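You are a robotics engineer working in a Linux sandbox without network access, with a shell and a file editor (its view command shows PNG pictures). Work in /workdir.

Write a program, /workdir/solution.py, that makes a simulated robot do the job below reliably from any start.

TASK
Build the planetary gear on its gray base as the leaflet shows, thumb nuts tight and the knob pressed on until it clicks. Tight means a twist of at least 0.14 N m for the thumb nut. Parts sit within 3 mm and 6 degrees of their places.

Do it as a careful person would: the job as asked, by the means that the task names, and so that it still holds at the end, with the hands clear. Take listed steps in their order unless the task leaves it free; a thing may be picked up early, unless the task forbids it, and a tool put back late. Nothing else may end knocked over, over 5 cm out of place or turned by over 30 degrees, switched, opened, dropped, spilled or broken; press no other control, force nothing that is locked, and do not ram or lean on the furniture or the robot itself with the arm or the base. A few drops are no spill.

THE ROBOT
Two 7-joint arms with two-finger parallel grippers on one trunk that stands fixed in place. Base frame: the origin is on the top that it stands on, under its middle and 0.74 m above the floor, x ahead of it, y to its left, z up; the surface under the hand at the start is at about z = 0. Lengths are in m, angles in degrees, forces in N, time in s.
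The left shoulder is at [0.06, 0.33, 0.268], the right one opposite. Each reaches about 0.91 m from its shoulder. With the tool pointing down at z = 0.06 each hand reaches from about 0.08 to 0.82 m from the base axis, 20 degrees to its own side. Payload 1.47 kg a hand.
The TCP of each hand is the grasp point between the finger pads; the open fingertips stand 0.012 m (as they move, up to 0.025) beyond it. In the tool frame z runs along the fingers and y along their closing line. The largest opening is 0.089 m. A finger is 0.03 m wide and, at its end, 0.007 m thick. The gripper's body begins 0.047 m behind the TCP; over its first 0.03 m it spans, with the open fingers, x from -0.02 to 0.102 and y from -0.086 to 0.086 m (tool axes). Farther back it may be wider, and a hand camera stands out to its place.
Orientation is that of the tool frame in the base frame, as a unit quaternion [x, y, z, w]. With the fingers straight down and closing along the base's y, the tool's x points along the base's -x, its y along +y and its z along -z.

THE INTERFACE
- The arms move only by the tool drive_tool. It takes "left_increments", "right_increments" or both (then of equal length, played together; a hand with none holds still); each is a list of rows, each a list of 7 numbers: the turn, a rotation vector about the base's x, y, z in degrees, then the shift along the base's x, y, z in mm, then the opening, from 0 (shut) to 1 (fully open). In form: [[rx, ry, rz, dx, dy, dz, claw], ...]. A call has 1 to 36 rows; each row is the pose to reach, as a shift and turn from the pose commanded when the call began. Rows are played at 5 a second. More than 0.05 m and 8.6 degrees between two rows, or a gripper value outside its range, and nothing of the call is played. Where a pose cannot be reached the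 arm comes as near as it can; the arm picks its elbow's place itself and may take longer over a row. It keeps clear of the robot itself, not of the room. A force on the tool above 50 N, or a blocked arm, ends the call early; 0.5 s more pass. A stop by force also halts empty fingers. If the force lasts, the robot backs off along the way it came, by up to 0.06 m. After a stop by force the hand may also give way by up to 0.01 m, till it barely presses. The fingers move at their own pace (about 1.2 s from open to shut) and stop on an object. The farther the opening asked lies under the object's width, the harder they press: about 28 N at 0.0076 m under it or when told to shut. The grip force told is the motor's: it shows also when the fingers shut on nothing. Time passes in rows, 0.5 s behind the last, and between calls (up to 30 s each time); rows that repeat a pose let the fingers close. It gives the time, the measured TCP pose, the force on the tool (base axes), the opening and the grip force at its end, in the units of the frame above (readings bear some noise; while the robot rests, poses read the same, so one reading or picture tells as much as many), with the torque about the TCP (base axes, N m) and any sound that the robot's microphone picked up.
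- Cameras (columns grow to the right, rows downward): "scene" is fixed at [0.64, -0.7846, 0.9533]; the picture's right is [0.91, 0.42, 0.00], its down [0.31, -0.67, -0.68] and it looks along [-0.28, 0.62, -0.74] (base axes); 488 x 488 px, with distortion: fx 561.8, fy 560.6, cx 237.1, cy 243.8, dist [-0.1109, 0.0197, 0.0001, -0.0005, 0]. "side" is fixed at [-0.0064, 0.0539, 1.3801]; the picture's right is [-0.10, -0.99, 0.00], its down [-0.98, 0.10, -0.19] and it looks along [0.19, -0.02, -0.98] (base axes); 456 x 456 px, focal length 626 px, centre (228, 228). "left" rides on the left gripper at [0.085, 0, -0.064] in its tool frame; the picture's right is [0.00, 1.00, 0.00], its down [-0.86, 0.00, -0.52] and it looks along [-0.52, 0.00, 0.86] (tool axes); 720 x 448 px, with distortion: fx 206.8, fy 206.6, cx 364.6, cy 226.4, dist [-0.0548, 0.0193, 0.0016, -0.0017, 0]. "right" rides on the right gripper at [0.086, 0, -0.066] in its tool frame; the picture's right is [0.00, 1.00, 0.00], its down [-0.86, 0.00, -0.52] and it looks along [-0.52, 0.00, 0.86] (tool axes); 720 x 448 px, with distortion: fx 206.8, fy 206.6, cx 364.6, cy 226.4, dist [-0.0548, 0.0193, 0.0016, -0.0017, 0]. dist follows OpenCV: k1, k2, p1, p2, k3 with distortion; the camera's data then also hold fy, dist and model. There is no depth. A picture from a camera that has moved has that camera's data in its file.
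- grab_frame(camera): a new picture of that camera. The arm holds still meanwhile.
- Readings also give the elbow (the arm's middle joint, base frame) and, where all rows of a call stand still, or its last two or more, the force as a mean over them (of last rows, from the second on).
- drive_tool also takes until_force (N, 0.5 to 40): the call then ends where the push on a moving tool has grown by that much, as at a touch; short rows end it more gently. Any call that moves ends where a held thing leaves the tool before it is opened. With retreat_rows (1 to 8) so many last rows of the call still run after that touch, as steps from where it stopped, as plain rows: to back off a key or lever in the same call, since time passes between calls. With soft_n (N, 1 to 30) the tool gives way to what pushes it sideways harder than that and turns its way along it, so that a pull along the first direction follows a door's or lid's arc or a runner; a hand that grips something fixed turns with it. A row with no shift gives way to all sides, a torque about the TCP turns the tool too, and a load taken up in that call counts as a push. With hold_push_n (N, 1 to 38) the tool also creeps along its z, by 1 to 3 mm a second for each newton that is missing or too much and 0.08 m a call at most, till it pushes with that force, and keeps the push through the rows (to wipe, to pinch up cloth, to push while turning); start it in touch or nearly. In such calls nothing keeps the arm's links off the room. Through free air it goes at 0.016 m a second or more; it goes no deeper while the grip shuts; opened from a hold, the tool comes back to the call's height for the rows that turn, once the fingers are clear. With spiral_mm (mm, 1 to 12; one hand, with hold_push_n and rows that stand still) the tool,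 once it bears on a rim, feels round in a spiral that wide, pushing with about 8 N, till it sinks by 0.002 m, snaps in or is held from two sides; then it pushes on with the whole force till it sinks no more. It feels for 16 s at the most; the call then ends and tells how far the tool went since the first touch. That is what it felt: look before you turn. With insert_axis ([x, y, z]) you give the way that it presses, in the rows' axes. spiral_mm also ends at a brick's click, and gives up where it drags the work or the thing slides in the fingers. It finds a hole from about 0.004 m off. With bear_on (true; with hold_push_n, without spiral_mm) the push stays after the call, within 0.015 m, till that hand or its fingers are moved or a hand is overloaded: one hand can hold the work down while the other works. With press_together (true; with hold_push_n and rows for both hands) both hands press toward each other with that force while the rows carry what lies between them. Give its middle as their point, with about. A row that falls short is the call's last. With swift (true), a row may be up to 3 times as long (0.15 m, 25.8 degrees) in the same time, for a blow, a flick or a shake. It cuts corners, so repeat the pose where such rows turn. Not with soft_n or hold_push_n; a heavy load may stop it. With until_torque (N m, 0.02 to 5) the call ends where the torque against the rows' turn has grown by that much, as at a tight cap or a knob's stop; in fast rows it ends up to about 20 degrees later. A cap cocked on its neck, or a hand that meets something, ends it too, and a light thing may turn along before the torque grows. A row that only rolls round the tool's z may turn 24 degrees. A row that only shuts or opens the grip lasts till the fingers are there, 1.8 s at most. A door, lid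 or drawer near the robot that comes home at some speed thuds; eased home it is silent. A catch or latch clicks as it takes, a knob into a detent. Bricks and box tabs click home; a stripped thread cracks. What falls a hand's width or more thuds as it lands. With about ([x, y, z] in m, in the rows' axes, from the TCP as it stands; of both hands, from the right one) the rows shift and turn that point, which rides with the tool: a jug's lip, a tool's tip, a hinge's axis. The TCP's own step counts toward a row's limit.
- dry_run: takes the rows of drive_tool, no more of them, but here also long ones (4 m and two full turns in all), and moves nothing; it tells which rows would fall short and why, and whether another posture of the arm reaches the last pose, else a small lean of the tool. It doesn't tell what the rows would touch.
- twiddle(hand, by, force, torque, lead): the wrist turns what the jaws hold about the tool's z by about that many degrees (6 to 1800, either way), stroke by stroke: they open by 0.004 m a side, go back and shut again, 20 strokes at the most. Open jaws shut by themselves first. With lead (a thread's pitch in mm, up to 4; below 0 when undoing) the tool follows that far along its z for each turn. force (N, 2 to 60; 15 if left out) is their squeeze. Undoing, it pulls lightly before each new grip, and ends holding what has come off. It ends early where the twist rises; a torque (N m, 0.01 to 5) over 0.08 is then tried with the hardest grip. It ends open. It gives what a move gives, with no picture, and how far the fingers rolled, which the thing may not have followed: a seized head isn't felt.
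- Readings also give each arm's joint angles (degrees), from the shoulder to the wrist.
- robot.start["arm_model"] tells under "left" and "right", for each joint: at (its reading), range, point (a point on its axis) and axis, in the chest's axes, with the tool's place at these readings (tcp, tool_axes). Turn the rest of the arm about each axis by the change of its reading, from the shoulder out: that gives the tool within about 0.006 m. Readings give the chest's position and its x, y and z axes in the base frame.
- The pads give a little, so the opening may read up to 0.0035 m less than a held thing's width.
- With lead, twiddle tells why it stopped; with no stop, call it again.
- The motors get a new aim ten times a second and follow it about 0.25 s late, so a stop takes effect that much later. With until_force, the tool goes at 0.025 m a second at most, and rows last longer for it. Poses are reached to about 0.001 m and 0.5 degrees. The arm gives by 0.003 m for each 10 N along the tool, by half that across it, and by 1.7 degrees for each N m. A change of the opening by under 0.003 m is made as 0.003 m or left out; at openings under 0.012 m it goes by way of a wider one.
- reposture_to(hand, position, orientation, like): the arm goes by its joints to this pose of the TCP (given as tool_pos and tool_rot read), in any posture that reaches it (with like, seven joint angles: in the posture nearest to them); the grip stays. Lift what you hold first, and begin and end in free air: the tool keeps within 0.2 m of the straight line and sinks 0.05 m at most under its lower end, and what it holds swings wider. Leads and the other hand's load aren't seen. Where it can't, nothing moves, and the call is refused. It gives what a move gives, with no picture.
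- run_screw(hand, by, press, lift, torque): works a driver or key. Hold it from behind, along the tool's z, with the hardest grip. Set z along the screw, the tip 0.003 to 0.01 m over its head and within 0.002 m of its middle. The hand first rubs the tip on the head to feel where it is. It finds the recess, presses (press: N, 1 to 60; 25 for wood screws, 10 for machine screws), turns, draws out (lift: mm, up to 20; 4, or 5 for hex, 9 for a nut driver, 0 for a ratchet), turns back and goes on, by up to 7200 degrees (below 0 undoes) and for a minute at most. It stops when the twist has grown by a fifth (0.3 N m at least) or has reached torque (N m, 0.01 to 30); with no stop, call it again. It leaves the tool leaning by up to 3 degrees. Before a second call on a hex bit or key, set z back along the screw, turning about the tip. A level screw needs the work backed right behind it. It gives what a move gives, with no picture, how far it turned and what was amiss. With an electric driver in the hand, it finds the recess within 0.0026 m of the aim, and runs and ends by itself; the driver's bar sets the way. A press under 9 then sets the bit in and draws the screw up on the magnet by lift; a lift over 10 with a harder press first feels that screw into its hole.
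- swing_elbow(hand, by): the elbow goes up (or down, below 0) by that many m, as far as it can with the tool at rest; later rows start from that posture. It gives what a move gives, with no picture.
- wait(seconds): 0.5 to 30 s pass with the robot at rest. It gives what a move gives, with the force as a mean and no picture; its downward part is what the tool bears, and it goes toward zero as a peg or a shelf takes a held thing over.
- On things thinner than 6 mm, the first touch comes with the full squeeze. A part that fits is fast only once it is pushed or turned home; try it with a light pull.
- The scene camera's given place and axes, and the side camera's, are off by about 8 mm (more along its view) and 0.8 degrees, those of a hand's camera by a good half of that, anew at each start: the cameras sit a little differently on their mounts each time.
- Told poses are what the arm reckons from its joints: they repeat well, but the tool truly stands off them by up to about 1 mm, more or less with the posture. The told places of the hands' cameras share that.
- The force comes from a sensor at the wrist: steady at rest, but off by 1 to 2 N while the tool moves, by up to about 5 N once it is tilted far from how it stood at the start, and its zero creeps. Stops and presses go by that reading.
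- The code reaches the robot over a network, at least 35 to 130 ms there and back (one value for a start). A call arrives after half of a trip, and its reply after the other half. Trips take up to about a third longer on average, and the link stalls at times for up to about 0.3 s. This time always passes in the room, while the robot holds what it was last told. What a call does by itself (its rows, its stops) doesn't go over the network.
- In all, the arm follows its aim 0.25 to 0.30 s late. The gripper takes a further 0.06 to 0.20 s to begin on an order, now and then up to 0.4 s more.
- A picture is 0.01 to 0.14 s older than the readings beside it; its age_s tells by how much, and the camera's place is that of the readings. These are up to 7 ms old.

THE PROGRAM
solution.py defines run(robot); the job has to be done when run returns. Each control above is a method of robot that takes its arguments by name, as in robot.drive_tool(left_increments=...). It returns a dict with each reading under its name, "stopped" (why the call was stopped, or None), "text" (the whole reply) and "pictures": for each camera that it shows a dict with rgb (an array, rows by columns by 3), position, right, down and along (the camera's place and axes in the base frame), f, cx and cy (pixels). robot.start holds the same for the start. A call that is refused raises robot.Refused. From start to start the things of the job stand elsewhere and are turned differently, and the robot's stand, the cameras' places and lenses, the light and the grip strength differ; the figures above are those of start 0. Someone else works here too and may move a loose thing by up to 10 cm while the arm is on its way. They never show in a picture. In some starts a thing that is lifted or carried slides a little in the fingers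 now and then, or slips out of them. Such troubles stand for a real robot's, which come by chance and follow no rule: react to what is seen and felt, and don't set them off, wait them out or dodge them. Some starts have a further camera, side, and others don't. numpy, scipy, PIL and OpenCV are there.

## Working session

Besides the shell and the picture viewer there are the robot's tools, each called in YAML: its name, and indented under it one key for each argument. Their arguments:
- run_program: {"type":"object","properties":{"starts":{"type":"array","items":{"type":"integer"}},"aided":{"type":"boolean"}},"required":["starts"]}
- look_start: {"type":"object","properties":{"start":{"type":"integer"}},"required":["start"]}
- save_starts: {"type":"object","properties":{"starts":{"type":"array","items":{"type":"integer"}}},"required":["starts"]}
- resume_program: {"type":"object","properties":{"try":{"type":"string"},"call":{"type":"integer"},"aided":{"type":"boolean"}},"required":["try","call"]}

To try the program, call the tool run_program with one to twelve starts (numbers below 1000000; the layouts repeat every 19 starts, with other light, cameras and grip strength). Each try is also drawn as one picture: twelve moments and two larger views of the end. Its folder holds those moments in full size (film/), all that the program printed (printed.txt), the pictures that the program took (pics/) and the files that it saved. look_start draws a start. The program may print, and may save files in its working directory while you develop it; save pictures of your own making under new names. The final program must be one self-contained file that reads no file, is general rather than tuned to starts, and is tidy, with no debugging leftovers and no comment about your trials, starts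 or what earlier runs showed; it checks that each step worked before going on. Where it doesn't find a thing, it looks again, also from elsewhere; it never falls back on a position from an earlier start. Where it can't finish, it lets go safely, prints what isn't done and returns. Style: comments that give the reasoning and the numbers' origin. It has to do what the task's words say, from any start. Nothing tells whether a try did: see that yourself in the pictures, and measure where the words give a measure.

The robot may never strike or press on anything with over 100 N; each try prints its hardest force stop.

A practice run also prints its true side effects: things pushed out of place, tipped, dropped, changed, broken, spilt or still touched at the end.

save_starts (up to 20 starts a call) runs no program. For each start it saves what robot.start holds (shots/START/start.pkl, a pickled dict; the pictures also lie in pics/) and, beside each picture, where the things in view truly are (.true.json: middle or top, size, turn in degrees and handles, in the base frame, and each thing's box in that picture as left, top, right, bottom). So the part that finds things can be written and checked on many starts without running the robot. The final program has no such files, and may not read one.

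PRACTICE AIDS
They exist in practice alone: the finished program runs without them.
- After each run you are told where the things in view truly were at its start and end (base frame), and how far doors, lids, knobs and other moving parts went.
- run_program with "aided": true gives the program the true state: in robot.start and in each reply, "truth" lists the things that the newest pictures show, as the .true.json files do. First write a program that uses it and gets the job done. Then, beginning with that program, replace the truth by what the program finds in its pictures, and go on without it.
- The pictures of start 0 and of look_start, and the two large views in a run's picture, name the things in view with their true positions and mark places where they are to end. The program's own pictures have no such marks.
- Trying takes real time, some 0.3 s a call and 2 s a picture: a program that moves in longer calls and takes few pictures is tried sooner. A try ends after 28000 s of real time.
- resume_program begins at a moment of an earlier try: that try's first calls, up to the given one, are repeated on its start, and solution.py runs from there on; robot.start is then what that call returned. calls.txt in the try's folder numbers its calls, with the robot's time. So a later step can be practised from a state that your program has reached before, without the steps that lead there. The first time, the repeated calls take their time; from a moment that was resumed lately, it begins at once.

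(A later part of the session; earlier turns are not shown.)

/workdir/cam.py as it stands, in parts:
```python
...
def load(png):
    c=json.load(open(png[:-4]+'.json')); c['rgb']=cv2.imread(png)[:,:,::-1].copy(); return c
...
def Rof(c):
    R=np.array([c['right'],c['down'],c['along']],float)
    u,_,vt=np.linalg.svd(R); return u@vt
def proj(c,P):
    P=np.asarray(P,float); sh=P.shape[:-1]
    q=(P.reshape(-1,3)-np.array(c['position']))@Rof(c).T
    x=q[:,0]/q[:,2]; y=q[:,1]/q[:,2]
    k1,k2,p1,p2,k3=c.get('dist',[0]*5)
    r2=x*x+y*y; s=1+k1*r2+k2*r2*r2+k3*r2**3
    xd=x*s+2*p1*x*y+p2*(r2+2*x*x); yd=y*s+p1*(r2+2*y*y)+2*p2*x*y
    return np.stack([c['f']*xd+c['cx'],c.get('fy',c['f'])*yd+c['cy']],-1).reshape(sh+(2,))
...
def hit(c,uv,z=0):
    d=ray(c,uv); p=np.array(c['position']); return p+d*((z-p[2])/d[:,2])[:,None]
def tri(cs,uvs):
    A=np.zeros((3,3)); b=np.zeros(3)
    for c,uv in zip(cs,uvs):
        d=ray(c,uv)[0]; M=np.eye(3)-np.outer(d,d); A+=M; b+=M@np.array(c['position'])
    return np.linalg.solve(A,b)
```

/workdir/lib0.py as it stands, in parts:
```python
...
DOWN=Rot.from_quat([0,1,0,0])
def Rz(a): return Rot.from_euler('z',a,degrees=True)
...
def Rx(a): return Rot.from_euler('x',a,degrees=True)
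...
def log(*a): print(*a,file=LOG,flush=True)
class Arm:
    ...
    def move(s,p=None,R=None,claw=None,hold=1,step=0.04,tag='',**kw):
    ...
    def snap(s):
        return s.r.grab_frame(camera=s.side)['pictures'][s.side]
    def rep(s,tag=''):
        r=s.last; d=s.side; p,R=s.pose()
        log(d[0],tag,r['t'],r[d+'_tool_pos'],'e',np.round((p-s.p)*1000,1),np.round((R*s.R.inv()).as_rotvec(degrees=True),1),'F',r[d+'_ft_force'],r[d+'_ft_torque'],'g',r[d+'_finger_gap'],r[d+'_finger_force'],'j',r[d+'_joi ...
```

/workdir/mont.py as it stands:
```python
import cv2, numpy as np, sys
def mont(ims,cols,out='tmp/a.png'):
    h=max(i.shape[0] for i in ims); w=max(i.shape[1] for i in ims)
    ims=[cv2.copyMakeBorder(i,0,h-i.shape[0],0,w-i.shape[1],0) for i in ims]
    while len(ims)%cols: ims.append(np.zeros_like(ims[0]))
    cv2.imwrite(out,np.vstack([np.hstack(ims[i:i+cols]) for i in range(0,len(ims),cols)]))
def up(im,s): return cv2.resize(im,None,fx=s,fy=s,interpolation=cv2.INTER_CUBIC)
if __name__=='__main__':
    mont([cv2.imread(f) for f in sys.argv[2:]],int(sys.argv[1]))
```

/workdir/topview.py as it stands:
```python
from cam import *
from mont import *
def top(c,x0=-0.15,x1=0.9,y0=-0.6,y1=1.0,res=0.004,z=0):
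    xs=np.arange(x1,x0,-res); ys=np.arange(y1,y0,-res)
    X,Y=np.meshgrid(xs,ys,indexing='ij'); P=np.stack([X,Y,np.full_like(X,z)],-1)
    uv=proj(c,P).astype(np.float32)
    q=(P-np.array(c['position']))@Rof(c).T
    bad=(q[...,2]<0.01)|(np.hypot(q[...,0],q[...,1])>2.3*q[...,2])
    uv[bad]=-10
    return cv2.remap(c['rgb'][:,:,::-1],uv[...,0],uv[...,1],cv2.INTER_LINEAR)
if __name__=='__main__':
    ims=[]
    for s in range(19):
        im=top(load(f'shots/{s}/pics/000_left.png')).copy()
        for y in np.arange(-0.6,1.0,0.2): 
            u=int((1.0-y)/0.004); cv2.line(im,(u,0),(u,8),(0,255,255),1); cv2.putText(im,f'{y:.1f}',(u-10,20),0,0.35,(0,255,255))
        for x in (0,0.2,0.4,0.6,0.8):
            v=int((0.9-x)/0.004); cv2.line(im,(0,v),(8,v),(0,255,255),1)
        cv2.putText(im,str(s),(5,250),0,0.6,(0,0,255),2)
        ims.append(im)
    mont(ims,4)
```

```bash
cd /workdir; D=$(ls -d runs/* | tail -1); cat $D/log.txt | sed -e 's/ e \[.* j / j /' | cut -c1-250; python3 -c "
from mont import *
import glob
f=sorted(glob.glob('$D/pics/*right.png'))[1:]
print(f)
mont([cv2.imread(i)[0:300,100:620] for i in f],3)
"
```

```text
l  1.2 [0.4303, 0.16, 0.1997] j [39.2, -10.3, -13.9, 132.5, -3.1, 57.5, -152.9] [0.0659, 0.3411, 0.5649]  
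r  3.5 [0.3496, -0.3501, 0.2001] j [38.1, -43.8, -36.9, 151.3, -26.6, 68.5, -159.8] [-0.0559, -0.4611, 0.5089]  
r  5.8 [0.3499, -0.1001, 0.1997] j [58.7, -18.3, -19.0, 139.3, -7.0, 58.4, -135.6] [0.0511, -0.3773, 0.562]  
r  8.0 [0.3502, -0.3506, 0.2] j [38.7, -44.0, -37.5, 151.2, -27.0, 68.7, -159.5] [-0.056, -0.4631, 0.508]  
r  9.5 [0.3502, -0.3502, 0.1004] j [40.1, -31.7, -48.0, 160.9, -32.6, 46.7, -159.4] [-0.0101, -0.4399, 0.536]  
r  14.3 [0.3501, -0.3503, 0.1003] j [40.0, -31.8, -48.0, 160.9, -32.7, 46.6, -159.3] [-0.0101, -0.4399, 0.536]  
r swing 15.5 [0.35, -0.3501, 0.1001] j [24.0, -25.8, -30.7, 162.0, -19.4, 42.4, -169.4] [-0.009, -0.39, 0.551]  
r  20.4 [0.3501, -0.3501, 0.1002] j [24.1, -25.9, -30.8, 162.0, -19.4, 42.4, -169.3] [-0.009, -0.39, 0.551]  
r  22.8 [0.3502, -0.0999, 0.2002] j [44.9, -17.3, -6.1, 139.2, -2.2, 58.1, -139.7] [0.0378, -0.36, 0.563]  
r  25.2 [0.3498, -0.3503, 0.1997] j [26.8, -39.2, -27.6, 152.0, -18.9, 65.2, -166.9] [-0.0621, -0.419, 0.5241]  
r  26.6 [0.3497, -0.3508, 0.1001] j [27.6, -26.9, -34.7, 161.9, -22.3, 43.1, -167.3] [-0.0091, -0.4, 0.549]  
r  28.1 [0.3502, -0.35, 0.1998] j [26.1, -38.9, -27.0, 152.0, -18.4, 65.0, -167.3] [-0.0621, -0.4162, 0.5251]  
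r repost 29.1 [0.3503, -0.3499, 0.1999] j [32.2, -41.1, -32.1, 151.7, -22.4, 66.4, -163.6] [-0.06, -0.4379, 0.5179]  
r  33.9 [0.3502, -0.35, 0.1998] j [32.1, -41.0, -32.0, 151.7, -22.4, 66.4, -163.7] [-0.06, -0.4379, 0.5179]  
r  36.2 [0.3491, -0.0995, 0.2] j [51.5, -17.7, -12.2, 139.3, -4.4, 58.2, -137.7] [0.0439, -0.368, 0.5629]  
r  38.4 [0.3495, -0.351, 0.2001] j [31.8, -41.1, -31.9, 151.7, -22.3, 66.6, -163.9] [-0.0611, -0.4379, 0.5181]  
r  39.9 [0.3494, -0.35, 0.0995] j [32.9, -28.5, -40.3, 161.6, -26.5, 44.2, -164.1] [-0.0089, -0.4151, 0.5449]  
r  41.3 [0.3497, -0.3502, 0.2002] j [32.0, -41.2, -31.9, 151.8, -22.4, 66.6, -163.7] [-0.0611, -0.438, 0.5179]  
r  44.6 [0.4505, -0.2499, 0.1997] j [76.4, -105.7, -98.2, 135.0, -20.1, 58.6, -173.9] [0.045, -0.614, 0.1819]  
l  48.8 [0.3655, 0.0996, 0.1895] j [29.4, -14.1, 7.4, 138.2, 2.1, 55.9, -9.6] [0.0389, 0.334, 0.5651]  
l  53.1 [0.3652, 0.0995, 0.1897] j [12.3, -15.6, 23.6, 138.4, 7.5, 56.0, 121.0] [0.024, 0.316, 0.5631]  
r  54.9 [0.4492, -0.08, 0.2] j [98.6, -105.8, -102.3, 143.2, -29.5, 28.2, -168.5] [0.1519, -0.598, 0.1781]  
l  56.4 [0.3646, -0.0203, 0.1897] j [16.1, 1.7, 33.2, 121.8, -1.1, 56.8, 139.8] [0.1029, 0.2881, 0.5601]  
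l  58.0 [0.3648, -0.0199, 0.1898] j [16.0, 1.6, 33.1, 121.9, -1.0, 56.7, 139.7] [0.1019, 0.288, 0.5602]  
l  60.4 [0.3648, -0.0198, 0.1898] j [16.0, 1.6, 33.1, 121.9, -1.0, 56.7, 139.7] [0.1019, 0.288, 0.5602]  
l  62.6 [0.3648, -0.0198, 0.1897] j [16.0, 1.6, 33.1, 121.9, -1.0, 56.7, 139.7] [0.1019, 0.288, 0.5602]  
l  64.6 [0.3648, -0.0198, 0.1897] j [16.0, 1.6, 33.1, 121.9, -1.0, 56.7, 139.7] [0.1019, 0.288, 0.5602]  
l  66.0 [0.3653, 0.0296, 0.1503] j [13.7, -2.2, 30.6, 132.8, 1.6, 49.1, 133.3] [0.0862, 0.296, 0.5628]  
l  69.4 [0.365, 0.0295, 0.1494] j [16.2, -2.0, 28.4, 132.7, 1.0, 49.2, 43.8] [0.088, 0.2958, 0.5619]  
l  70.7 [0.3651, -0.0004, 0.1897] j [17.5, -1.4, 29.7, 124.8, 0.6, 56.5, 46.9] [0.089, 0.2941, 0.562]  
l  74.1 [0.3655, 0.0999, 0.1503] j [8.2, -12.0, 28.3, 141.9, 7.7, 48.8, 121.1] [0.0409, 0.3079, 0.564]  
l  77.5 [0.3653, 0.0998, 0.15] j [17.6, -10.9, 19.3, 141.7, 4.6, 48.9, 33.5] [0.0479, 0.3161, 0.565]  
['runs/005_start0/pics/033_right.png', 'runs/005_start0/pics/036_right.png', 'runs/005_start0/pics/038_right.png', 'runs/005_start0/pics/040_right.png', 'runs/005_start0/pics/043_right.png', 'runs/005_start0/pics/045_right.png', 'runs/005_start0/pics/047_right.png', 'runs/005_start0/pics/050_right.png', 'runs/005_start0/pics/052_right.png']
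```

View /workdir/tmp/a.png

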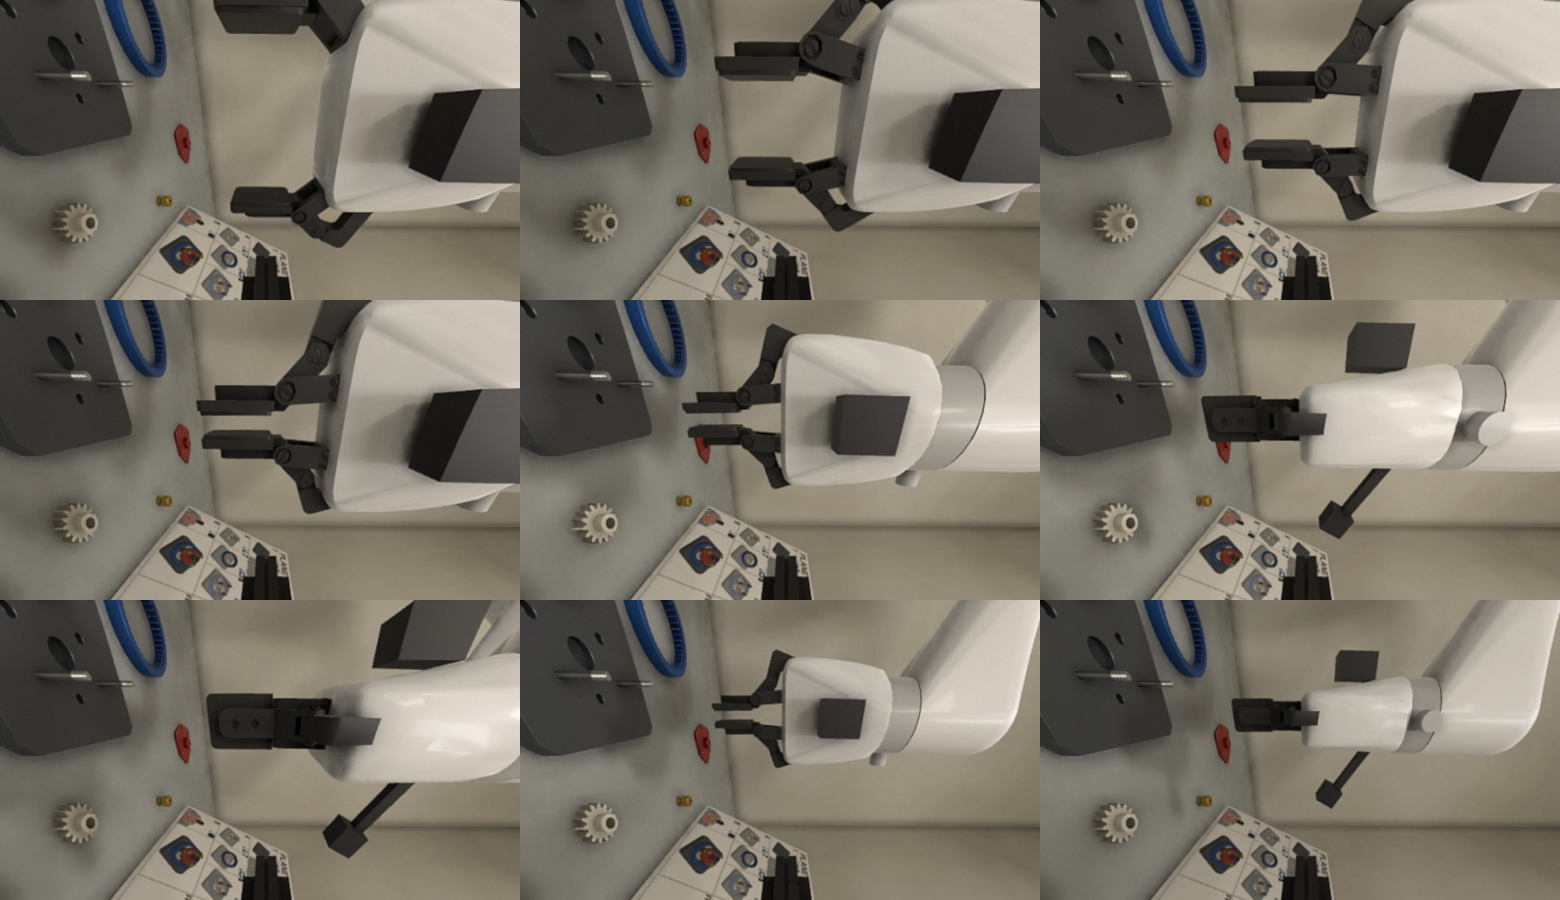

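```bash
cd /workdir; python3 -c "
from cam import *
P='runs/003_start0/pics/'
def u(x,y): return [240+(x%375)/1.5,(y%420)/1.5]
c=lambda i: load(P+f'{i:03d}_right.png')
print('nut',tri([c(87),c(92)],[u(185,1057),u(560,1165)]))
print('knob',tri([c(97),c(102)],[u(929,1063),u(1305,1178)]))
print('planet',tri([c(59),c(64)],[u(939,222),u(1312,341)]))
print('sun',tri([c(49),c(54)],[u(188,230),u(563,360)]))
print('bearing',tri([c(78),c(83)],[u(938,628),u(1314,727)]))
"
cp lib0.py solution.py; cat >> solution.py <<'EOF'
def run(robot):
    L=Arm(robot,'left'); R=Arm(robot,'right')
    R.move([0.45,-0.35,0.3],DOWN)
    L.move([0.42,0.22,0.2],DOWN)
    for c in (1,0.8,0.6,0.45,0.3,0.2,0.1,0):
        L.move([0.46,0.22,0.035],claw=c,hold=5)
        L.move([0.46,0.22,0.0],step=0.002,hold=0,until_force=3,tag='touch')
        L.last=robot.wait(seconds=0.5); L.rep('w')
    L.move([0.46,0.22,0.15],claw=0)
    L.move([0.27,0.13,0.15]); L.move([0.27,0.13,0.06]); L.move([0.27,0.13,0.02],step=0.002,hold=0,until_force=3,tag='base')
    L.move([0.27,0.13,0.15])
    R.move([0.45,-0.2,0.25],Rx(90)*DOWN,claw=0)
    L.move([0.4,0.1,0.2],Rz(135)*DOWN); L.move(R=Rz(270)*DOWN,claw=0.5)
    def show(p,ztip,w,dz,yaw=270):
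        L.move([p[0],p[1],0.15],Rz(yaw)*DOWN,claw=min(1,(w+0.02)/0.089),hold=4)
        L.move([p[0],p[1],ztip+0.024]); L.move(claw=0,hold=4,tag='grip')
        L.move([p[0],p[1],0.15]); L.move([0.365,-0.12,0.25+dz],Rz(270)*DOWN); R.snap()
        L.move([0.365,-0.195,0.25+dz],tag='show'); R.snap()
        L.move([0.365,-0.195,0.28+dz],tag='show'); R.snap()
        L.move([0.365,-0.12,0.25+dz])
        L.move([p[0],p[1],0.15],Rz(yaw)*DOWN); L.move([p[0],p[1],ztip+0.0245]); L.move(claw=min(1,(w+0.02)/0.089),hold=4)
        L.move([p[0],p[1],0.15])
    show([0.46,0.027],0.013,0.02,0.035)
    show([0.169,0.007],0.05,0.008,0.07)
    show([0.247,-0.046],0.012,0.014,0.035)
    show([0.327,-0.037],0.005,0.022,0.03)
    show([0.325,-0.09],0.018,0.014,0.04)
    show([0.391,-0.07],0.04,0.008,0.05)
EOF
```

```text
nut [ 0.32355505 -0.17173616  0.01651232]
knob [ 0.37789508 -0.28211236  0.00938752]
planet [ 0.23881934 -0.10830528  0.01365824]
sun [0.17745076 0.00840766 0.05406863]
bearing [ 0.33375774 -0.0356185   0.0041003 ]
```

run_program:
  starts: [0]
  aided: true

```text
start 0: the program ran to its end; ended at 191 s after 124 calls; force stops 0; side effects: none; picture: runs/006_start0/film.png
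truly, at the start (base frame, m): ball bearing middle [0.327, -0.037, 0.006], turned -159.0 degrees; planet pin middle [0.391, -0.07, 0.029], turned -95.0 degrees; flanged bushing middle [0.247, -0.046, 0.01], turned -73.0 degrees; planet gear middle [0.144, -0.233, 0.01], turned -151.0 degrees; tall spacer middle [0.325, -0.09, 0.013], turned -128.0 degrees; planet pin middle [0.387, -0.11, 0.029], turned -95.0 degrees; flanged bushing middle [0.241, -0.26, 0.01], turned -6.0 degrees; planet gear middle [0.46, 0.027, 0.01], turned -9.0 degrees; tall spacer middle [0.524, -0.059, 0.013], turned 57.0 degrees; planet pin middle [0.384, -0.15, 0.029], turned -95.0 degrees; flanged bushing middle [0.477, -0.206, 0.01], turned 61.0 degrees; planet gear middle [0.232, -0.109, 0.01], turned -101.0 degrees; tall spacer middle [0.138, -0.043, 0.013], turned 138.0 degrees; sun gear middle [0.169, 0.007, 0.032], turned 80.0 degrees; ring gear middle [0.247, 0.267, 0.009], turned -85.0 degrees; carrier plate middle [0.434, 0.373, 0.009], turned -30.0 degrees
truly, at the end (base frame, m): ball bearing middle [0.327, -0.037, 0.006], turned -160.0 degrees; planet pin middle [0.391, -0.07, 0.029], turned -88.0 degrees; flanged bushing middle [0.247, -0.045, 0.01], turned -74.0 degrees; planet gear middle [0.144, -0.233, 0.01], turned -151.0 degrees; tall spacer middle [0.325, -0.09, 0.013], turned -127.0 degrees; planet pin middle [0.387, -0.11, 0.029], turned -95.0 degrees; flanged bushing middle [0.241, -0.26, 0.01], turned -6.0 degrees; planet gear middle [0.46, 0.028, 0.01], turned -9.0 degrees; tall spacer middle [0.524, -0.059, 0.013], turned 57.0 degrees; planet pin middle [0.384, -0.149, 0.029], turned -95.0 degrees; flanged bushing middle [0.477, -0.206, 0.01], turned 61.0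 degrees; planet gear middle [0.232, -0.109, 0.01], turned -101.0 degrees; tall spacer middle [0.138, -0.043, 0.013], turned 138.0 degrees; sun gear middle [0.169, 0.007, 0.032], turned 81.0 degrees; ring gear middle [0.247, 0.267, 0.009], turned -85.0 degrees; carrier plate middle [0.434, 0.373, 0.009], turned -30.0 degrees
```

```bash
cd /workdir; D=$(ls -d runs/* | tail -1); grep -E 'touch|base|grip| w |stopped' $D/log.txt | sed -e 's/ e \[.* F / F /' -e 's/ j \[[^]]*\] \[[^]]*\]//' | cut -c1-250; python3 -c "
from mont import *
import glob
f=sorted(glob.glob('$D/pics/*right.png'))[1:]
print(f)
mont([up(cv2.imread(i)[0:230,230:460],1.5) for i in f[1::3]+f[2::3]],4)
"
```

```text
l touch 9.8 [0.4604, 0.2194, 0.0123] F [0.1, -0.3, 0.1] [0.02, 0.01, 0.01] g 0.0889 0.3 stopped in row 14 (left hand): the force on the tool changed by as much as was asked; the commanded pose now lies on the row's line, as far along as the tool got 
l w 10.9 [0.4603, 0.2195, 0.0123] F [0.2, -0.3, 0.1] [0.02, 0.02, 0.01] g 0.0889 0.4  
l touch 15.5 [0.4595, 0.2203, 0.0185] F [-0.2, -0.1, 0.4] [0.0, 0.02, -0.01] g 0.0707 0.5 stopped in row 10 (left hand): the force on the tool changed by as much as was asked; the commanded pose now lies on the row's line, as far along as the tool go
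l w 16.6 [0.4596, 0.2202, 0.0185] F [-0.1, -0.1, 0.1] [0.0, 0.01, 0.0] g 0.0707 0.1  
l touch 20.8 [0.4605, 0.2196, 0.0227] F [0.0, -0.1, -0.1] [0.02, 0.0, 0.01] g 0.0528 0.1 stopped in row 8 (left hand): the force on the tool changed by as much as was asked; the commanded pose now lies on the row's line, as far along as the tool got 
l w 21.9 [0.4604, 0.2198, 0.0226] F [0.0, -0.1, 0.0] [0.02, 0.0, 0.01] g 0.0528 0.1  
l touch 25.9 [0.4593, 0.2201, 0.0243] F [0.1, 0.0, 0.3] [0.03, -0.01, 0.01] g 0.0399 0.1 stopped in row 8 (left hand): the force on the tool changed by as much as was asked; the commanded pose now lies on the row's line, as far along as the tool got 
l w 27.0 [0.4593, 0.2201, 0.0243] F [0.1, -0.1, 0.2] [0.01, 0.0, 0.0] g 0.0399 0.1  
l touch 30.9 [0.4604, 0.2207, 0.0251] F [0.2, -0.1, 0.5] [0.01, 0.03, 0.01] g 0.027 0.1 stopped in row 7 (left hand): the force on the tool changed by as much as was asked; the commanded pose now lies on the row's line, as far along as the tool got [
l w 32.0 [0.4604, 0.2207, 0.0251] F [0.3, 0.0, 0.5] [0.01, 0.02, 0.01] g 0.027 0.1  
l touch 35.9 [0.4604, 0.2199, 0.0253] F [0.1, -0.3, 0.2] [0.04, 0.0, 0.01] g 0.0179 0.1 stopped in row 7 (left hand): the force on the tool changed by as much as was asked; the commanded pose now lies on the row's line, as far along as the tool got [
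l w 37.0 [0.4605, 0.2199, 0.0253] F [0.1, -0.3, 0.3] [0.04, 0.0, 0.01] g 0.0179 0.0  
l touch 40.9 [0.4596, 0.2197, 0.0252] F [-0.1, -0.1, 0.5] [0.02, 0.01, 0.01] g 0.0095 0.0 stopped in row 7 (left hand): the force on the tool changed by as much as was asked; the commanded pose now lies on the row's line, as far along as the tool got
l w 42.0 [0.4598, 0.2196, 0.0252] F [0.1, -0.1, 0.2] [0.0, 0.02, 0.01] g 0.0095 0.1  
l touch 46.0 [0.4603, 0.2197, 0.0246] F [0.3, -0.1, 0.1] [0.02, 0.04, 0.0] g 0.0 22.9 stopped in row 8 (left hand): the force on the tool changed by as much as was asked; the commanded pose now lies on the row's line, as far along as the tool got [('
l w 47.1 [0.4601, 0.2198, 0.0246] F [0.2, -0.3, 0.2] [0.05, 0.02, 0.0] g 0.0 22.9  
l base 55.1 [0.2697, 0.1298, 0.0426] F [0.4, 0.2, 0.7] [-0.03, 0.01, 0.0] g 0.0 22.4 stopped in row 11 (left hand): the force on the tool changed by as much as was asked; the commanded pose now lies on the row's line, as far along as the tool got [('
l grip 74.1 [0.4602, 0.0275, 0.0372] F [0.3, 0.1, -0.1] [-0.03, 0.02, 0.01] g 0.0198 28.2  
l grip 95.8 [0.1689, 0.0074, 0.0734] F [0.3, 0.0, 0.2] [0.03, 0.09, 0.0] g 0.008 28.3  
l grip 116.4 [0.2463, -0.0456, 0.0354] F [0.5, 0.0, 0.0] [0.01, 0.06, 0.0] g 0.0122 27.9  
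l grip 136.9 [0.3268, -0.036, 0.0288] F [0.6, -0.1, 0.2] [0.02, 0.08, 0.01] g 0.0217 28.2  
l grip 157.1 [0.3245, -0.0892, 0.0424] F [0.5, 0.1, 0.0] [-0.01, 0.07, -0.01] g 0.0141 27.8  
l grip 176.5 [0.391, -0.0695, 0.0638] F [0.7, 0.0, 0.0] [-0.01, 0.1, 0.01] g 0.008 27.7  
['runs/006_start0/pics/052_right.png', 'runs/006_start0/pics/054_right.png', 'runs/006_start0/pics/057_right.png', 'runs/006_start0/pics/071_right.png', 'runs/006_start0/pics/073_right.png', 'runs/006_start0/pics/075_right.png', 'runs/006_start0/pics/089_right.png', 'runs/006_start0/pics/091_right.png', 'runs/006_start0/pics/093_right.png', 'runs/006_start0/pics/106_right.png', 'runs/006_start0/pics/108_right.png', 'runs/006_start0/pics/111_right.png', 'runs/006_start0/pics/124_right.png', 'runs/006_start0/pics/126_right.png', 'runs/006_start0/pics/128_right.png', 'runs/006_start0/pics/141_right.png', 'runs/006_start0/pics/143_right.png', 'runs/006_start0/pics/145_right.png']
```

View /workdir/tmp/a.png

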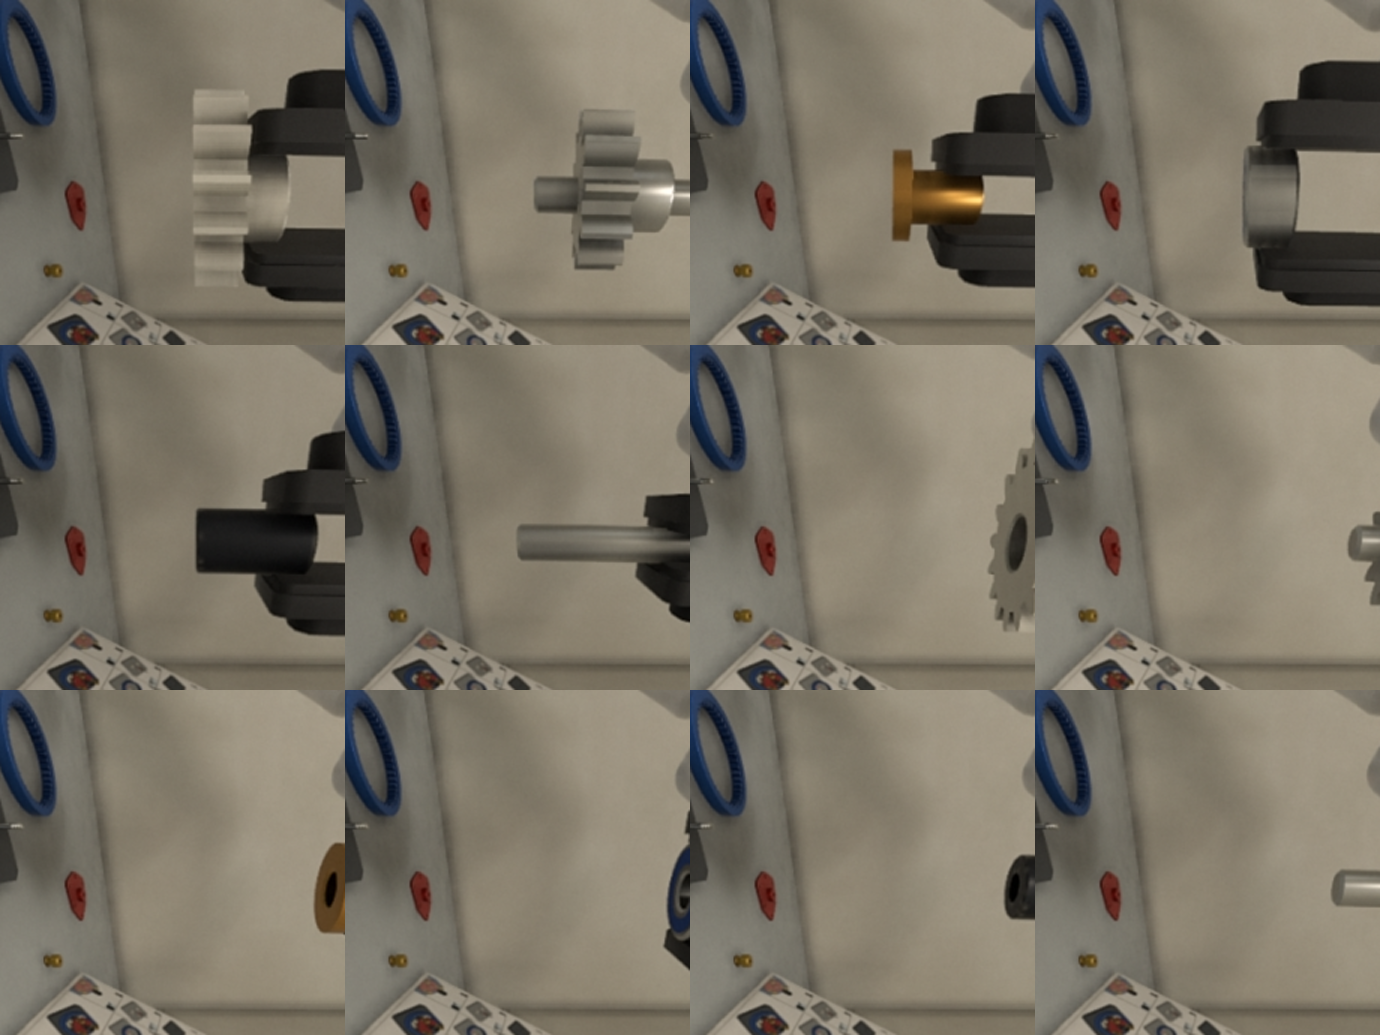

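```bash
cd /workdir; cp lib0.py solution.py; cat >> solution.py <<'EOF'
def run(robot):
    L=Arm(robot,'left'); R=Arm(robot,'right')
    B=np.array([0.323,0.084])
    def views(A,yaws):
        for yaw in yaws:
            d=Rz(yaw).apply([1,0,0])[:2]
            for off,z in ((0.085,0.09),(0.02,0.1)):
                A.move([*(B+d*off),z],Rz(yaw)*DOWN,hold=2); A.snap()
    R.move([0.35,-0.3,0.3],DOWN); L.move([0.4,0.1,0.15],DOWN)
    views(L,(0,90,180,270))
    L.move([0.4,0.2,0.2],Rz(135)*DOWN); L.move([0.4,0.27,0.25],Rz(0)*DOWN)
    R.move([0.4,0.0,0.15])
    views(R,(0,-90,-180,-270))
EOF
```

```text
(no output)
```

run_program:
  starts: [0]
  aided: true

```text
start 0: the program ran to its end; ended at 52 s after 37 calls; force stops 0; side effects: none; picture: runs/007_start0/film.png
truly, at the start (base frame, m): ball bearing middle [0.327, -0.037, 0.006], turned -159.0 degrees; planet pin middle [0.391, -0.07, 0.029], turned -95.0 degrees; flanged bushing middle [0.247, -0.046, 0.01], turned -73.0 degrees; planet gear middle [0.144, -0.233, 0.01], turned -151.0 degrees; tall spacer middle [0.325, -0.09, 0.013], turned -128.0 degrees; planet pin middle [0.387, -0.11, 0.029], turned -95.0 degrees; flanged bushing middle [0.241, -0.26, 0.01], turned -6.0 degrees; planet gear middle [0.46, 0.027, 0.01], turned -9.0 degrees; tall spacer middle [0.524, -0.059, 0.013], turned 57.0 degrees; planet pin middle [0.384, -0.15, 0.029], turned -95.0 degrees; flanged bushing middle [0.477, -0.206, 0.01], turned 61.0 degrees; planet gear middle [0.232, -0.109, 0.01], turned -101.0 degrees; tall spacer middle [0.138, -0.043, 0.013], turned 138.0 degrees; sun gear middle [0.169, 0.007, 0.032], turned 80.0 degrees; ring gear middle [0.247, 0.267, 0.009], turned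 -85.0 degrees; carrier plate middle [0.434, 0.373, 0.009], turned -30.0 degrees
truly, at the end (base frame, m): ball bearing middle [0.327, -0.037, 0.006], turned -159.0 degrees; planet pin middle [0.391, -0.07, 0.029], turned -95.0 degrees; flanged bushing middle [0.247, -0.046, 0.01], turned -73.0 degrees; planet gear middle [0.144, -0.233, 0.01], turned -151.0 degrees; tall spacer middle [0.325, -0.09, 0.013], turned -128.0 degrees; planet pin middle [0.387, -0.11, 0.029], turned -95.0 degrees; flanged bushing middle [0.241, -0.26, 0.01], turned -6.0 degrees; planet gear middle [0.46, 0.027, 0.01], turned -9.0 degrees; tall spacer middle [0.524, -0.059, 0.013], turned 57.0 degrees; planet pin middle [0.384, -0.15, 0.029], turned -95.0 degrees; flanged bushing middle [0.477, -0.206, 0.01], turned 61.0 degrees; planet gear middle [0.232, -0.109, 0.01], turned -101.0 degrees; tall spacer middle [0.138, -0.043, 0.013], turned 138.0 degrees; sun gear middle [0.169, 0.007, 0.032], turned 80.0 degrees; ring gear middle [0.247, 0.267, 0.009], turned -85.0 degrees; carrier plate middle [0.434, 0.373, 0.009], turned -30.0 degrees
```

```bash
cd /workdir; D=$(ls -d runs/* | tail -1); grep -E 'stopped' $D/log.txt | cut -c1-350; python3 -c "
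from topview import *
import glob
f=sorted(glob.glob('$D/pics/*left.png'))[1:]+sorted(glob.glob('$D/pics/*right.png'))[1:]
mont([top(load(i),0.223,0.423,-0.016,0.184,0.00055,0.018) for i in f[:8]+f[8::2]],4)
"
```

```text
(no output)
```

View /workdir/tmp/a.png

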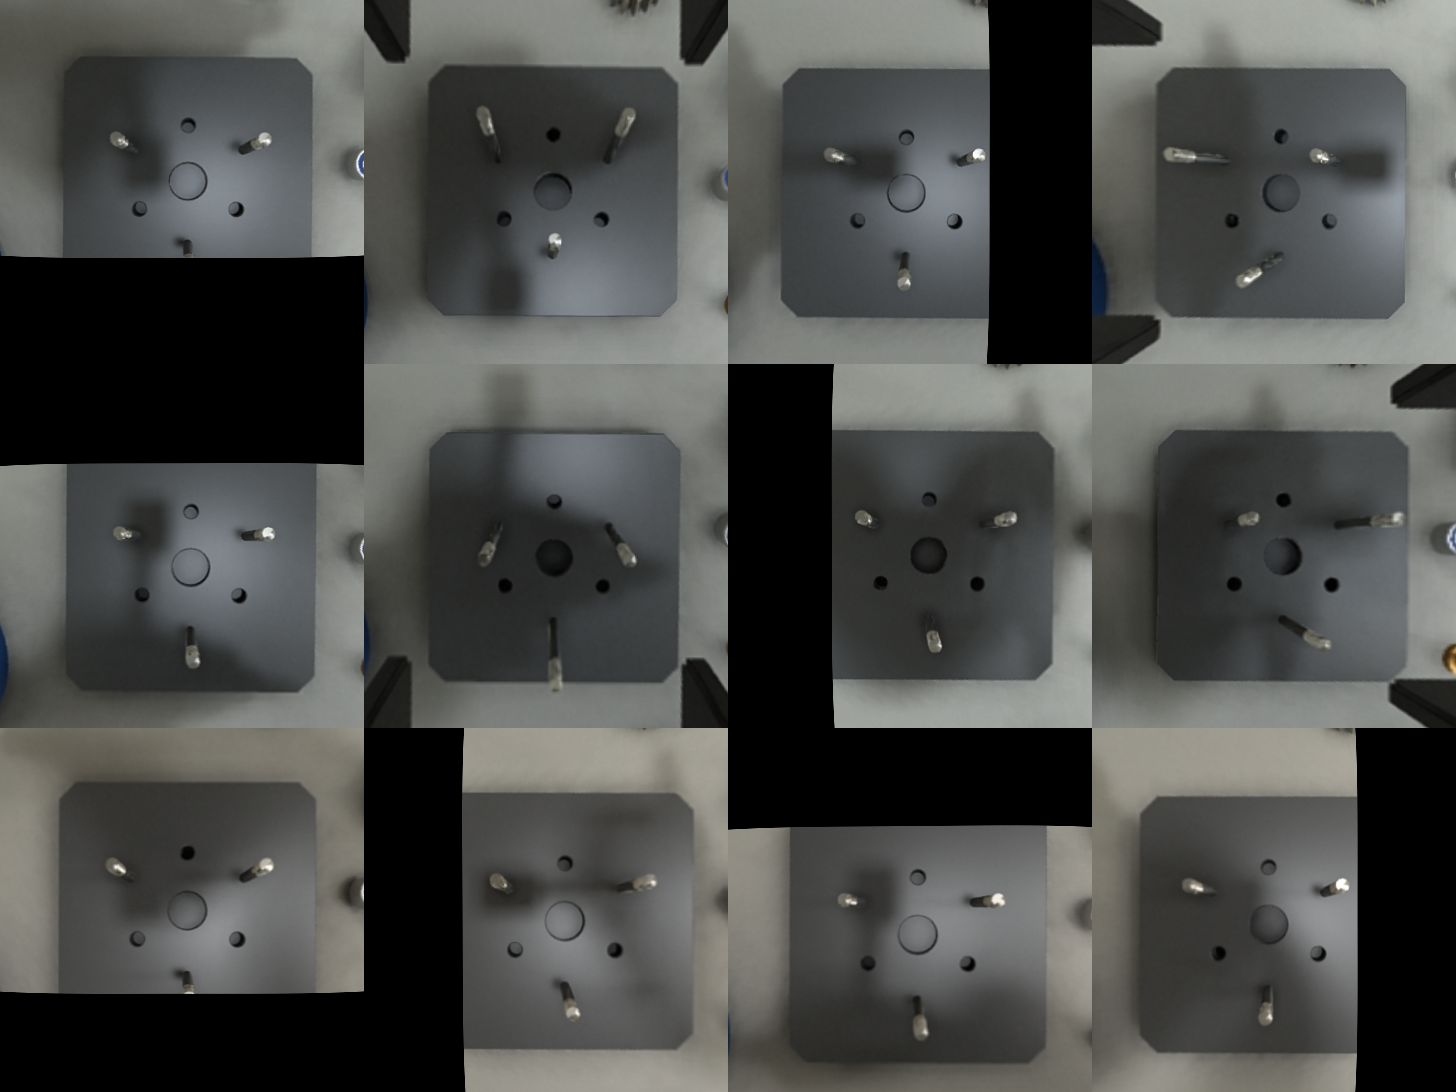

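```bash
cd /workdir; cat > fitbase0.py <<'EOF'
from cam import *
import glob,sys
from scipy.optimize import least_squares
from scipy.spatial.transform import Rotation as Rot
from scipy.ndimage import map_coordinates, gaussian_filter1d
def corr(c,m):
    d=dict(c); R=Rof(c); d['position']=np.array(c['position'])+R.T@m[:3]
    R2=Rot.from_rotvec(m[3:6]).as_matrix()@R
    d['right'],d['down'],d['along']=R2; return d
def rot2(a): return np.array([[np.cos(a),-np.sin(a)],[np.sin(a),np.cos(a)]])
def model(g):
    W,Rp,rc,rh=g
    P=[];N=[];K=[]
    for k in range(4):
        n=rot2(k*np.pi/2)@[1,0]; t=np.array([-n[1],n[0]])
        for s in np.linspace(-0.055,0.055,23): P.append(n*W+t*s);N.append(n);K.append(0)
    for a in np.arange(32)*np.pi/16:
        n=rot2(a)@[1,0]; P.append(n*rc);N.append(n);K.append(1)
    for k in range(3):
        for a in np.arange(16)*np.pi/8:
            n=rot2(a)@[1,0]; P.append(rot2(k*2*np.pi/3)@[Rp,0]+n*rh);N.append(n);K.append(2)
    return np.array(P),np.array(N),np.array(K)
def world(P,b,z=0.018): return np.c_[P@rot2(b[2]).T+b[:2],np.full(len(P),z)]
def edges(c,P,N,half):
    t=np.arange(-half-0.001,half+0.001,0.0001)
    uv=proj(c,P[:,None]+N[:,None]*t[None,:,None])
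    g=np.log(c['rgb'].astype(float).mean(2)+10)
    v=map_coordinates(g,[uv[...,1],uv[...,0]],order=1,cval=np.nan)
    v=np.exp(v)
    d=gaussian_filter1d(v,3,axis=1,order=1)/np.nanmean(v,1,keepdims=True); d=d[:,10:-10]
    ok=np.isfinite(d).all(1); d[~ok]=0
    i=d.argmax(1); ok&=(i>0)&(i<d.shape[1]-1)&(d.max(1)>0.006)&(uv[:,:,1].max(1)<255)
    return uv[np.arange(len(P)),i+10],ok
for side in ('left','right'):
    cs=[load(f) for f in sorted(glob.glob(f'{sys.argv[1]}/pics/*{side}.png'))[1:]]
    x=np.array([0,0,0,0,0,0,0.318,0.081,0,0.070,0.0315,0.011,0.0043])
    for half in (0.012,0.008,0.004,0.002,0.001,0.0008):
        P,N,K=model(x[9:]); obs=[]
        for c in cs:
            uv,ok=edges(corr(c,x),world(P,x[6:9]),np.c_[N@rot2(x[8]).T,np.zeros(len(N))],half)
            if half>0.003: ok&=K==0
            obs.append((uv[ok],ok))
        def res(x):
            P,N,K=model(x[9:]); Pw=world(P,x[6:9])[:,:2]; Nw=N@rot2(x[8]).T
            return [((hit(corr(c,x),uv,0.018)[:,:2]-Pw[ok])*Nw[ok]).sum(1)*1000 for c,(uv,ok) in zip(cs,obs)]
        x0=x.copy()
        x=least_squares(lambda x:np.r_[np.concatenate(res(x)),(x-x0)*10],x,loss='cauchy',f_scale=max(0.2,half*100),x_scale=0.001).x
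    r=res(x)
    print(side,np.round(x*1000,2),[round(float(np.median(abs(a))),2) for a in r])
    for c,a,(uv,ok) in zip(cs,r,obs):
        Nw=N@rot2(x[8]).T
        o=[]
        for k in (0,1,2):
            m=(K[ok]==k)&(abs(a)<0.7); o.append(np.round(np.linalg.lstsq(Nw[ok][m],a[m],rcond=None)[0],2))
        print(o)
    np.save(f'tmp/cal_{side}.npy',x)
EOF
python3 fitbase0.py runs/007_start0 2>&1 | grep -v -i warn
```

```text
  d=gaussian_filter1d(v,3,axis=1,order=1)/np.nanmean(v,1,keepdims=True); d=d[:,10:-10]
left [-3.3000e-01  8.7000e-01 -1.5180e+01  2.2700e+00 -1.3100e+00  7.0500e+00
  3.1676e+02  7.9590e+01 -1.5000e-01  7.5360e+01  3.3770e+01  1.1630e+01
  4.5300e+00] [0.21, 0.19, 0.17, 0.2, 0.17, 0.28, 0.19, 0.14]
[array([0.06, 0.33]), array([-0.03,  0.22]), array([-0.08,  0.18])]
[array([0.12, 0.23]), array([-0.42,  0.05]), array([ 0.01, -0.05])]
[array([0.15, 0.28]), array([0.22, 0.01]), array([0.12, 0.03])]
[array([-0.03, -0.02]), array([-0.07, -0.47]), array([ 0.04, -0.2 ])]
[array([ 0.08, -0.1 ]), array([ 0.14, -0.03]), array([ 0.1 , -0.03])]
[array([-0.05,  0.02]), array([-0.05,  0.05]), array([-0.09, -0.05])]
[array([-0.09, -0.1 ]), array([-0.03, -0.13]), array([-0.22, -0.14])]
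[array([-0.06, -0.48]), array([-0.15,  0.03]), array([-0.18, -0.3 ])]
right [-9.6000e-01 -1.5800e+00 -1.0950e+01 -1.1800e+00 -1.7400e+00  2.7300e+00
  3.1569e+02  8.0200e+01  3.0000e-01  7.5080e+01  3.3760e+01  1.1610e+01
  4.2700e+00] [0.19, 0.15, 0.16, 0.11, 0.19, 0.29, 0.2, 0.19]
[array([ 0.2 , -0.18]), array([ 0.05, -0.12]), array([ 0.07, -0.12])]
[array([-0.04, -0.12]), array([-0.13,  0.  ]), array([-0.09, -0.2 ])]
[array([0.07, 0.03]), array([0.14, 0.09]), array([ 0.02, -0.01])]
[array([ 0.03, -0.67]), array([0.09, 0.26]), array([ 0.01, -0.12])]
[array([0.17, 0.15]), array([0.18, 0.29]), array([0.1 , 0.09])]
[array([-0.16,  0.11]), array([-0.28, -0.09]), array([0.12, 0.13])]
[array([-0.25,  0.4 ]), array([-0.03, -0.17]), array([-0.14, -0.02])]
[array([-0.12, -0.01]), array([-0.03, -0.04]), array([-0.03, -0.07])]
```

```bash
cd /workdir; cat >> cam.py <<'EOF'
from scipy.spatial.transform import Rotation as Rot
def corr(c,m):
    d=dict(c); R=Rof(c); d['position']=np.array(c['position'])+R.T@m[:3]
    R2=Rot.from_rotvec(m[3:6]).as_matrix()@R
    d['right'],d['down'],d['along']=R2; return d
def plane(c,o,u,v,w,h,res):
    """image of the plane through o (its centre) with axes u (right), v (up)"""
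    a=np.arange(-w/2,w/2,res); b=np.arange(h/2,-h/2,-res)
    P=np.array(o)+a[None,:,None]*np.array(u)+b[:,None,None]*np.array(v)
    uv=proj(c,P).astype(np.float32)
    return cv2.remap(np.ascontiguousarray(c['rgb'][:,:,::-1]),uv[...,0],uv[...,1],cv2.INTER_CUBIC)
def grid(im,res,step=0.01):
    h,w=im.shape[:2]; s=step/res
    for i in range(-20,21):
        for j in range(-20,21):
            cv2.circle(im,(int(round(w/2+i*s)),int(round(h/2+j*s))),1,(0,255,0) if i and j else (0,255,255),-1)
    return im
EOF
python3 -c "
from cam import *
from mont import *
mL=np.load('tmp/cal_left.npy'); mR=np.load('tmp/cal_right.npy')
L=lambda r,i: corr(load(f'runs/{r:03d}_start0/pics/{i:03d}_left.png'),mL)
R=lambda r,i: corr(load(f'runs/{r:03d}_start0/pics/{i:03d}_right.png'),mR)
P='runs/003_start0/pics/'
def u(x,y): return [240+(x%375)/1.5,(y%420)/1.5]
print('nut',tri([R(3,87),R(3,92)],[u(185,1057),u(560,1165)]))
print('knob',tri([R(3,97),R(3,102)],[u(929,1063),u(1305,1178)]))
print('planet',tri([R(3,59),R(3,64)],[u(939,222),u(1312,341)]))
print('sun',tri([R(3,49),R(3,54)],[u(188,230),u(563,360)]))
print('bearing',tri([R(3,78),R(3,83)],[u(938,628),u(1314,727)]))
print('stud',tri([L(3,27),L(3,29),L(3,31)],[(356,24),(432,102),(272,100)])-[.3168,.0796,0])
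print('nut2',tri([L(2,7),L(3,41)],[(719-383,447-425),(114,288)]))
r=0.0002
ims=[grid(plane(L(3,41),[0.434,0.373,0.006],[0,-1,0],[1,0,0],0.1,0.1,r),r),
grid(plane(L(3,37),[0.247+0.03,0.267+0.03,0.018],[0,-1,0],[1,0,0],0.1,0.1,r),r),
grid(plane(L(3,37),[0.3168-0.044,0.0796,0.04],[1,0,0],[0,0,1],0.1,0.1,r),r),
grid(plane(L(3,29),[0.3165,-0.172,0.01],[1,0,0],[0,0,1],0.1,0.1,r),r),
grid(plane(R(3,97),[0.3715,-0.283,0.018],[0,-1,0],[1,0,0],0.1,0.1,r),r),
grid(plane(R(3,59),[0.232,-0.109,0.012],[0,-1,0],[1,0,0],0.1,0.1,r),r),
]
mont(ims,3)
"
```

```text
nut [ 0.31640362 -0.17253552  0.02496456]
knob [ 0.37077188 -0.28291899  0.0178451 ]
planet [ 0.2317273  -0.10914995  0.02200685]
sun [0.17033606 0.00758837 0.0625564 ]
bearing [ 0.32659435 -0.03643065  0.01257457]
stud [-0.03840576 -0.00014203  0.05718955]
nut2 [0.5146853  0.20305448 0.02281179]
```

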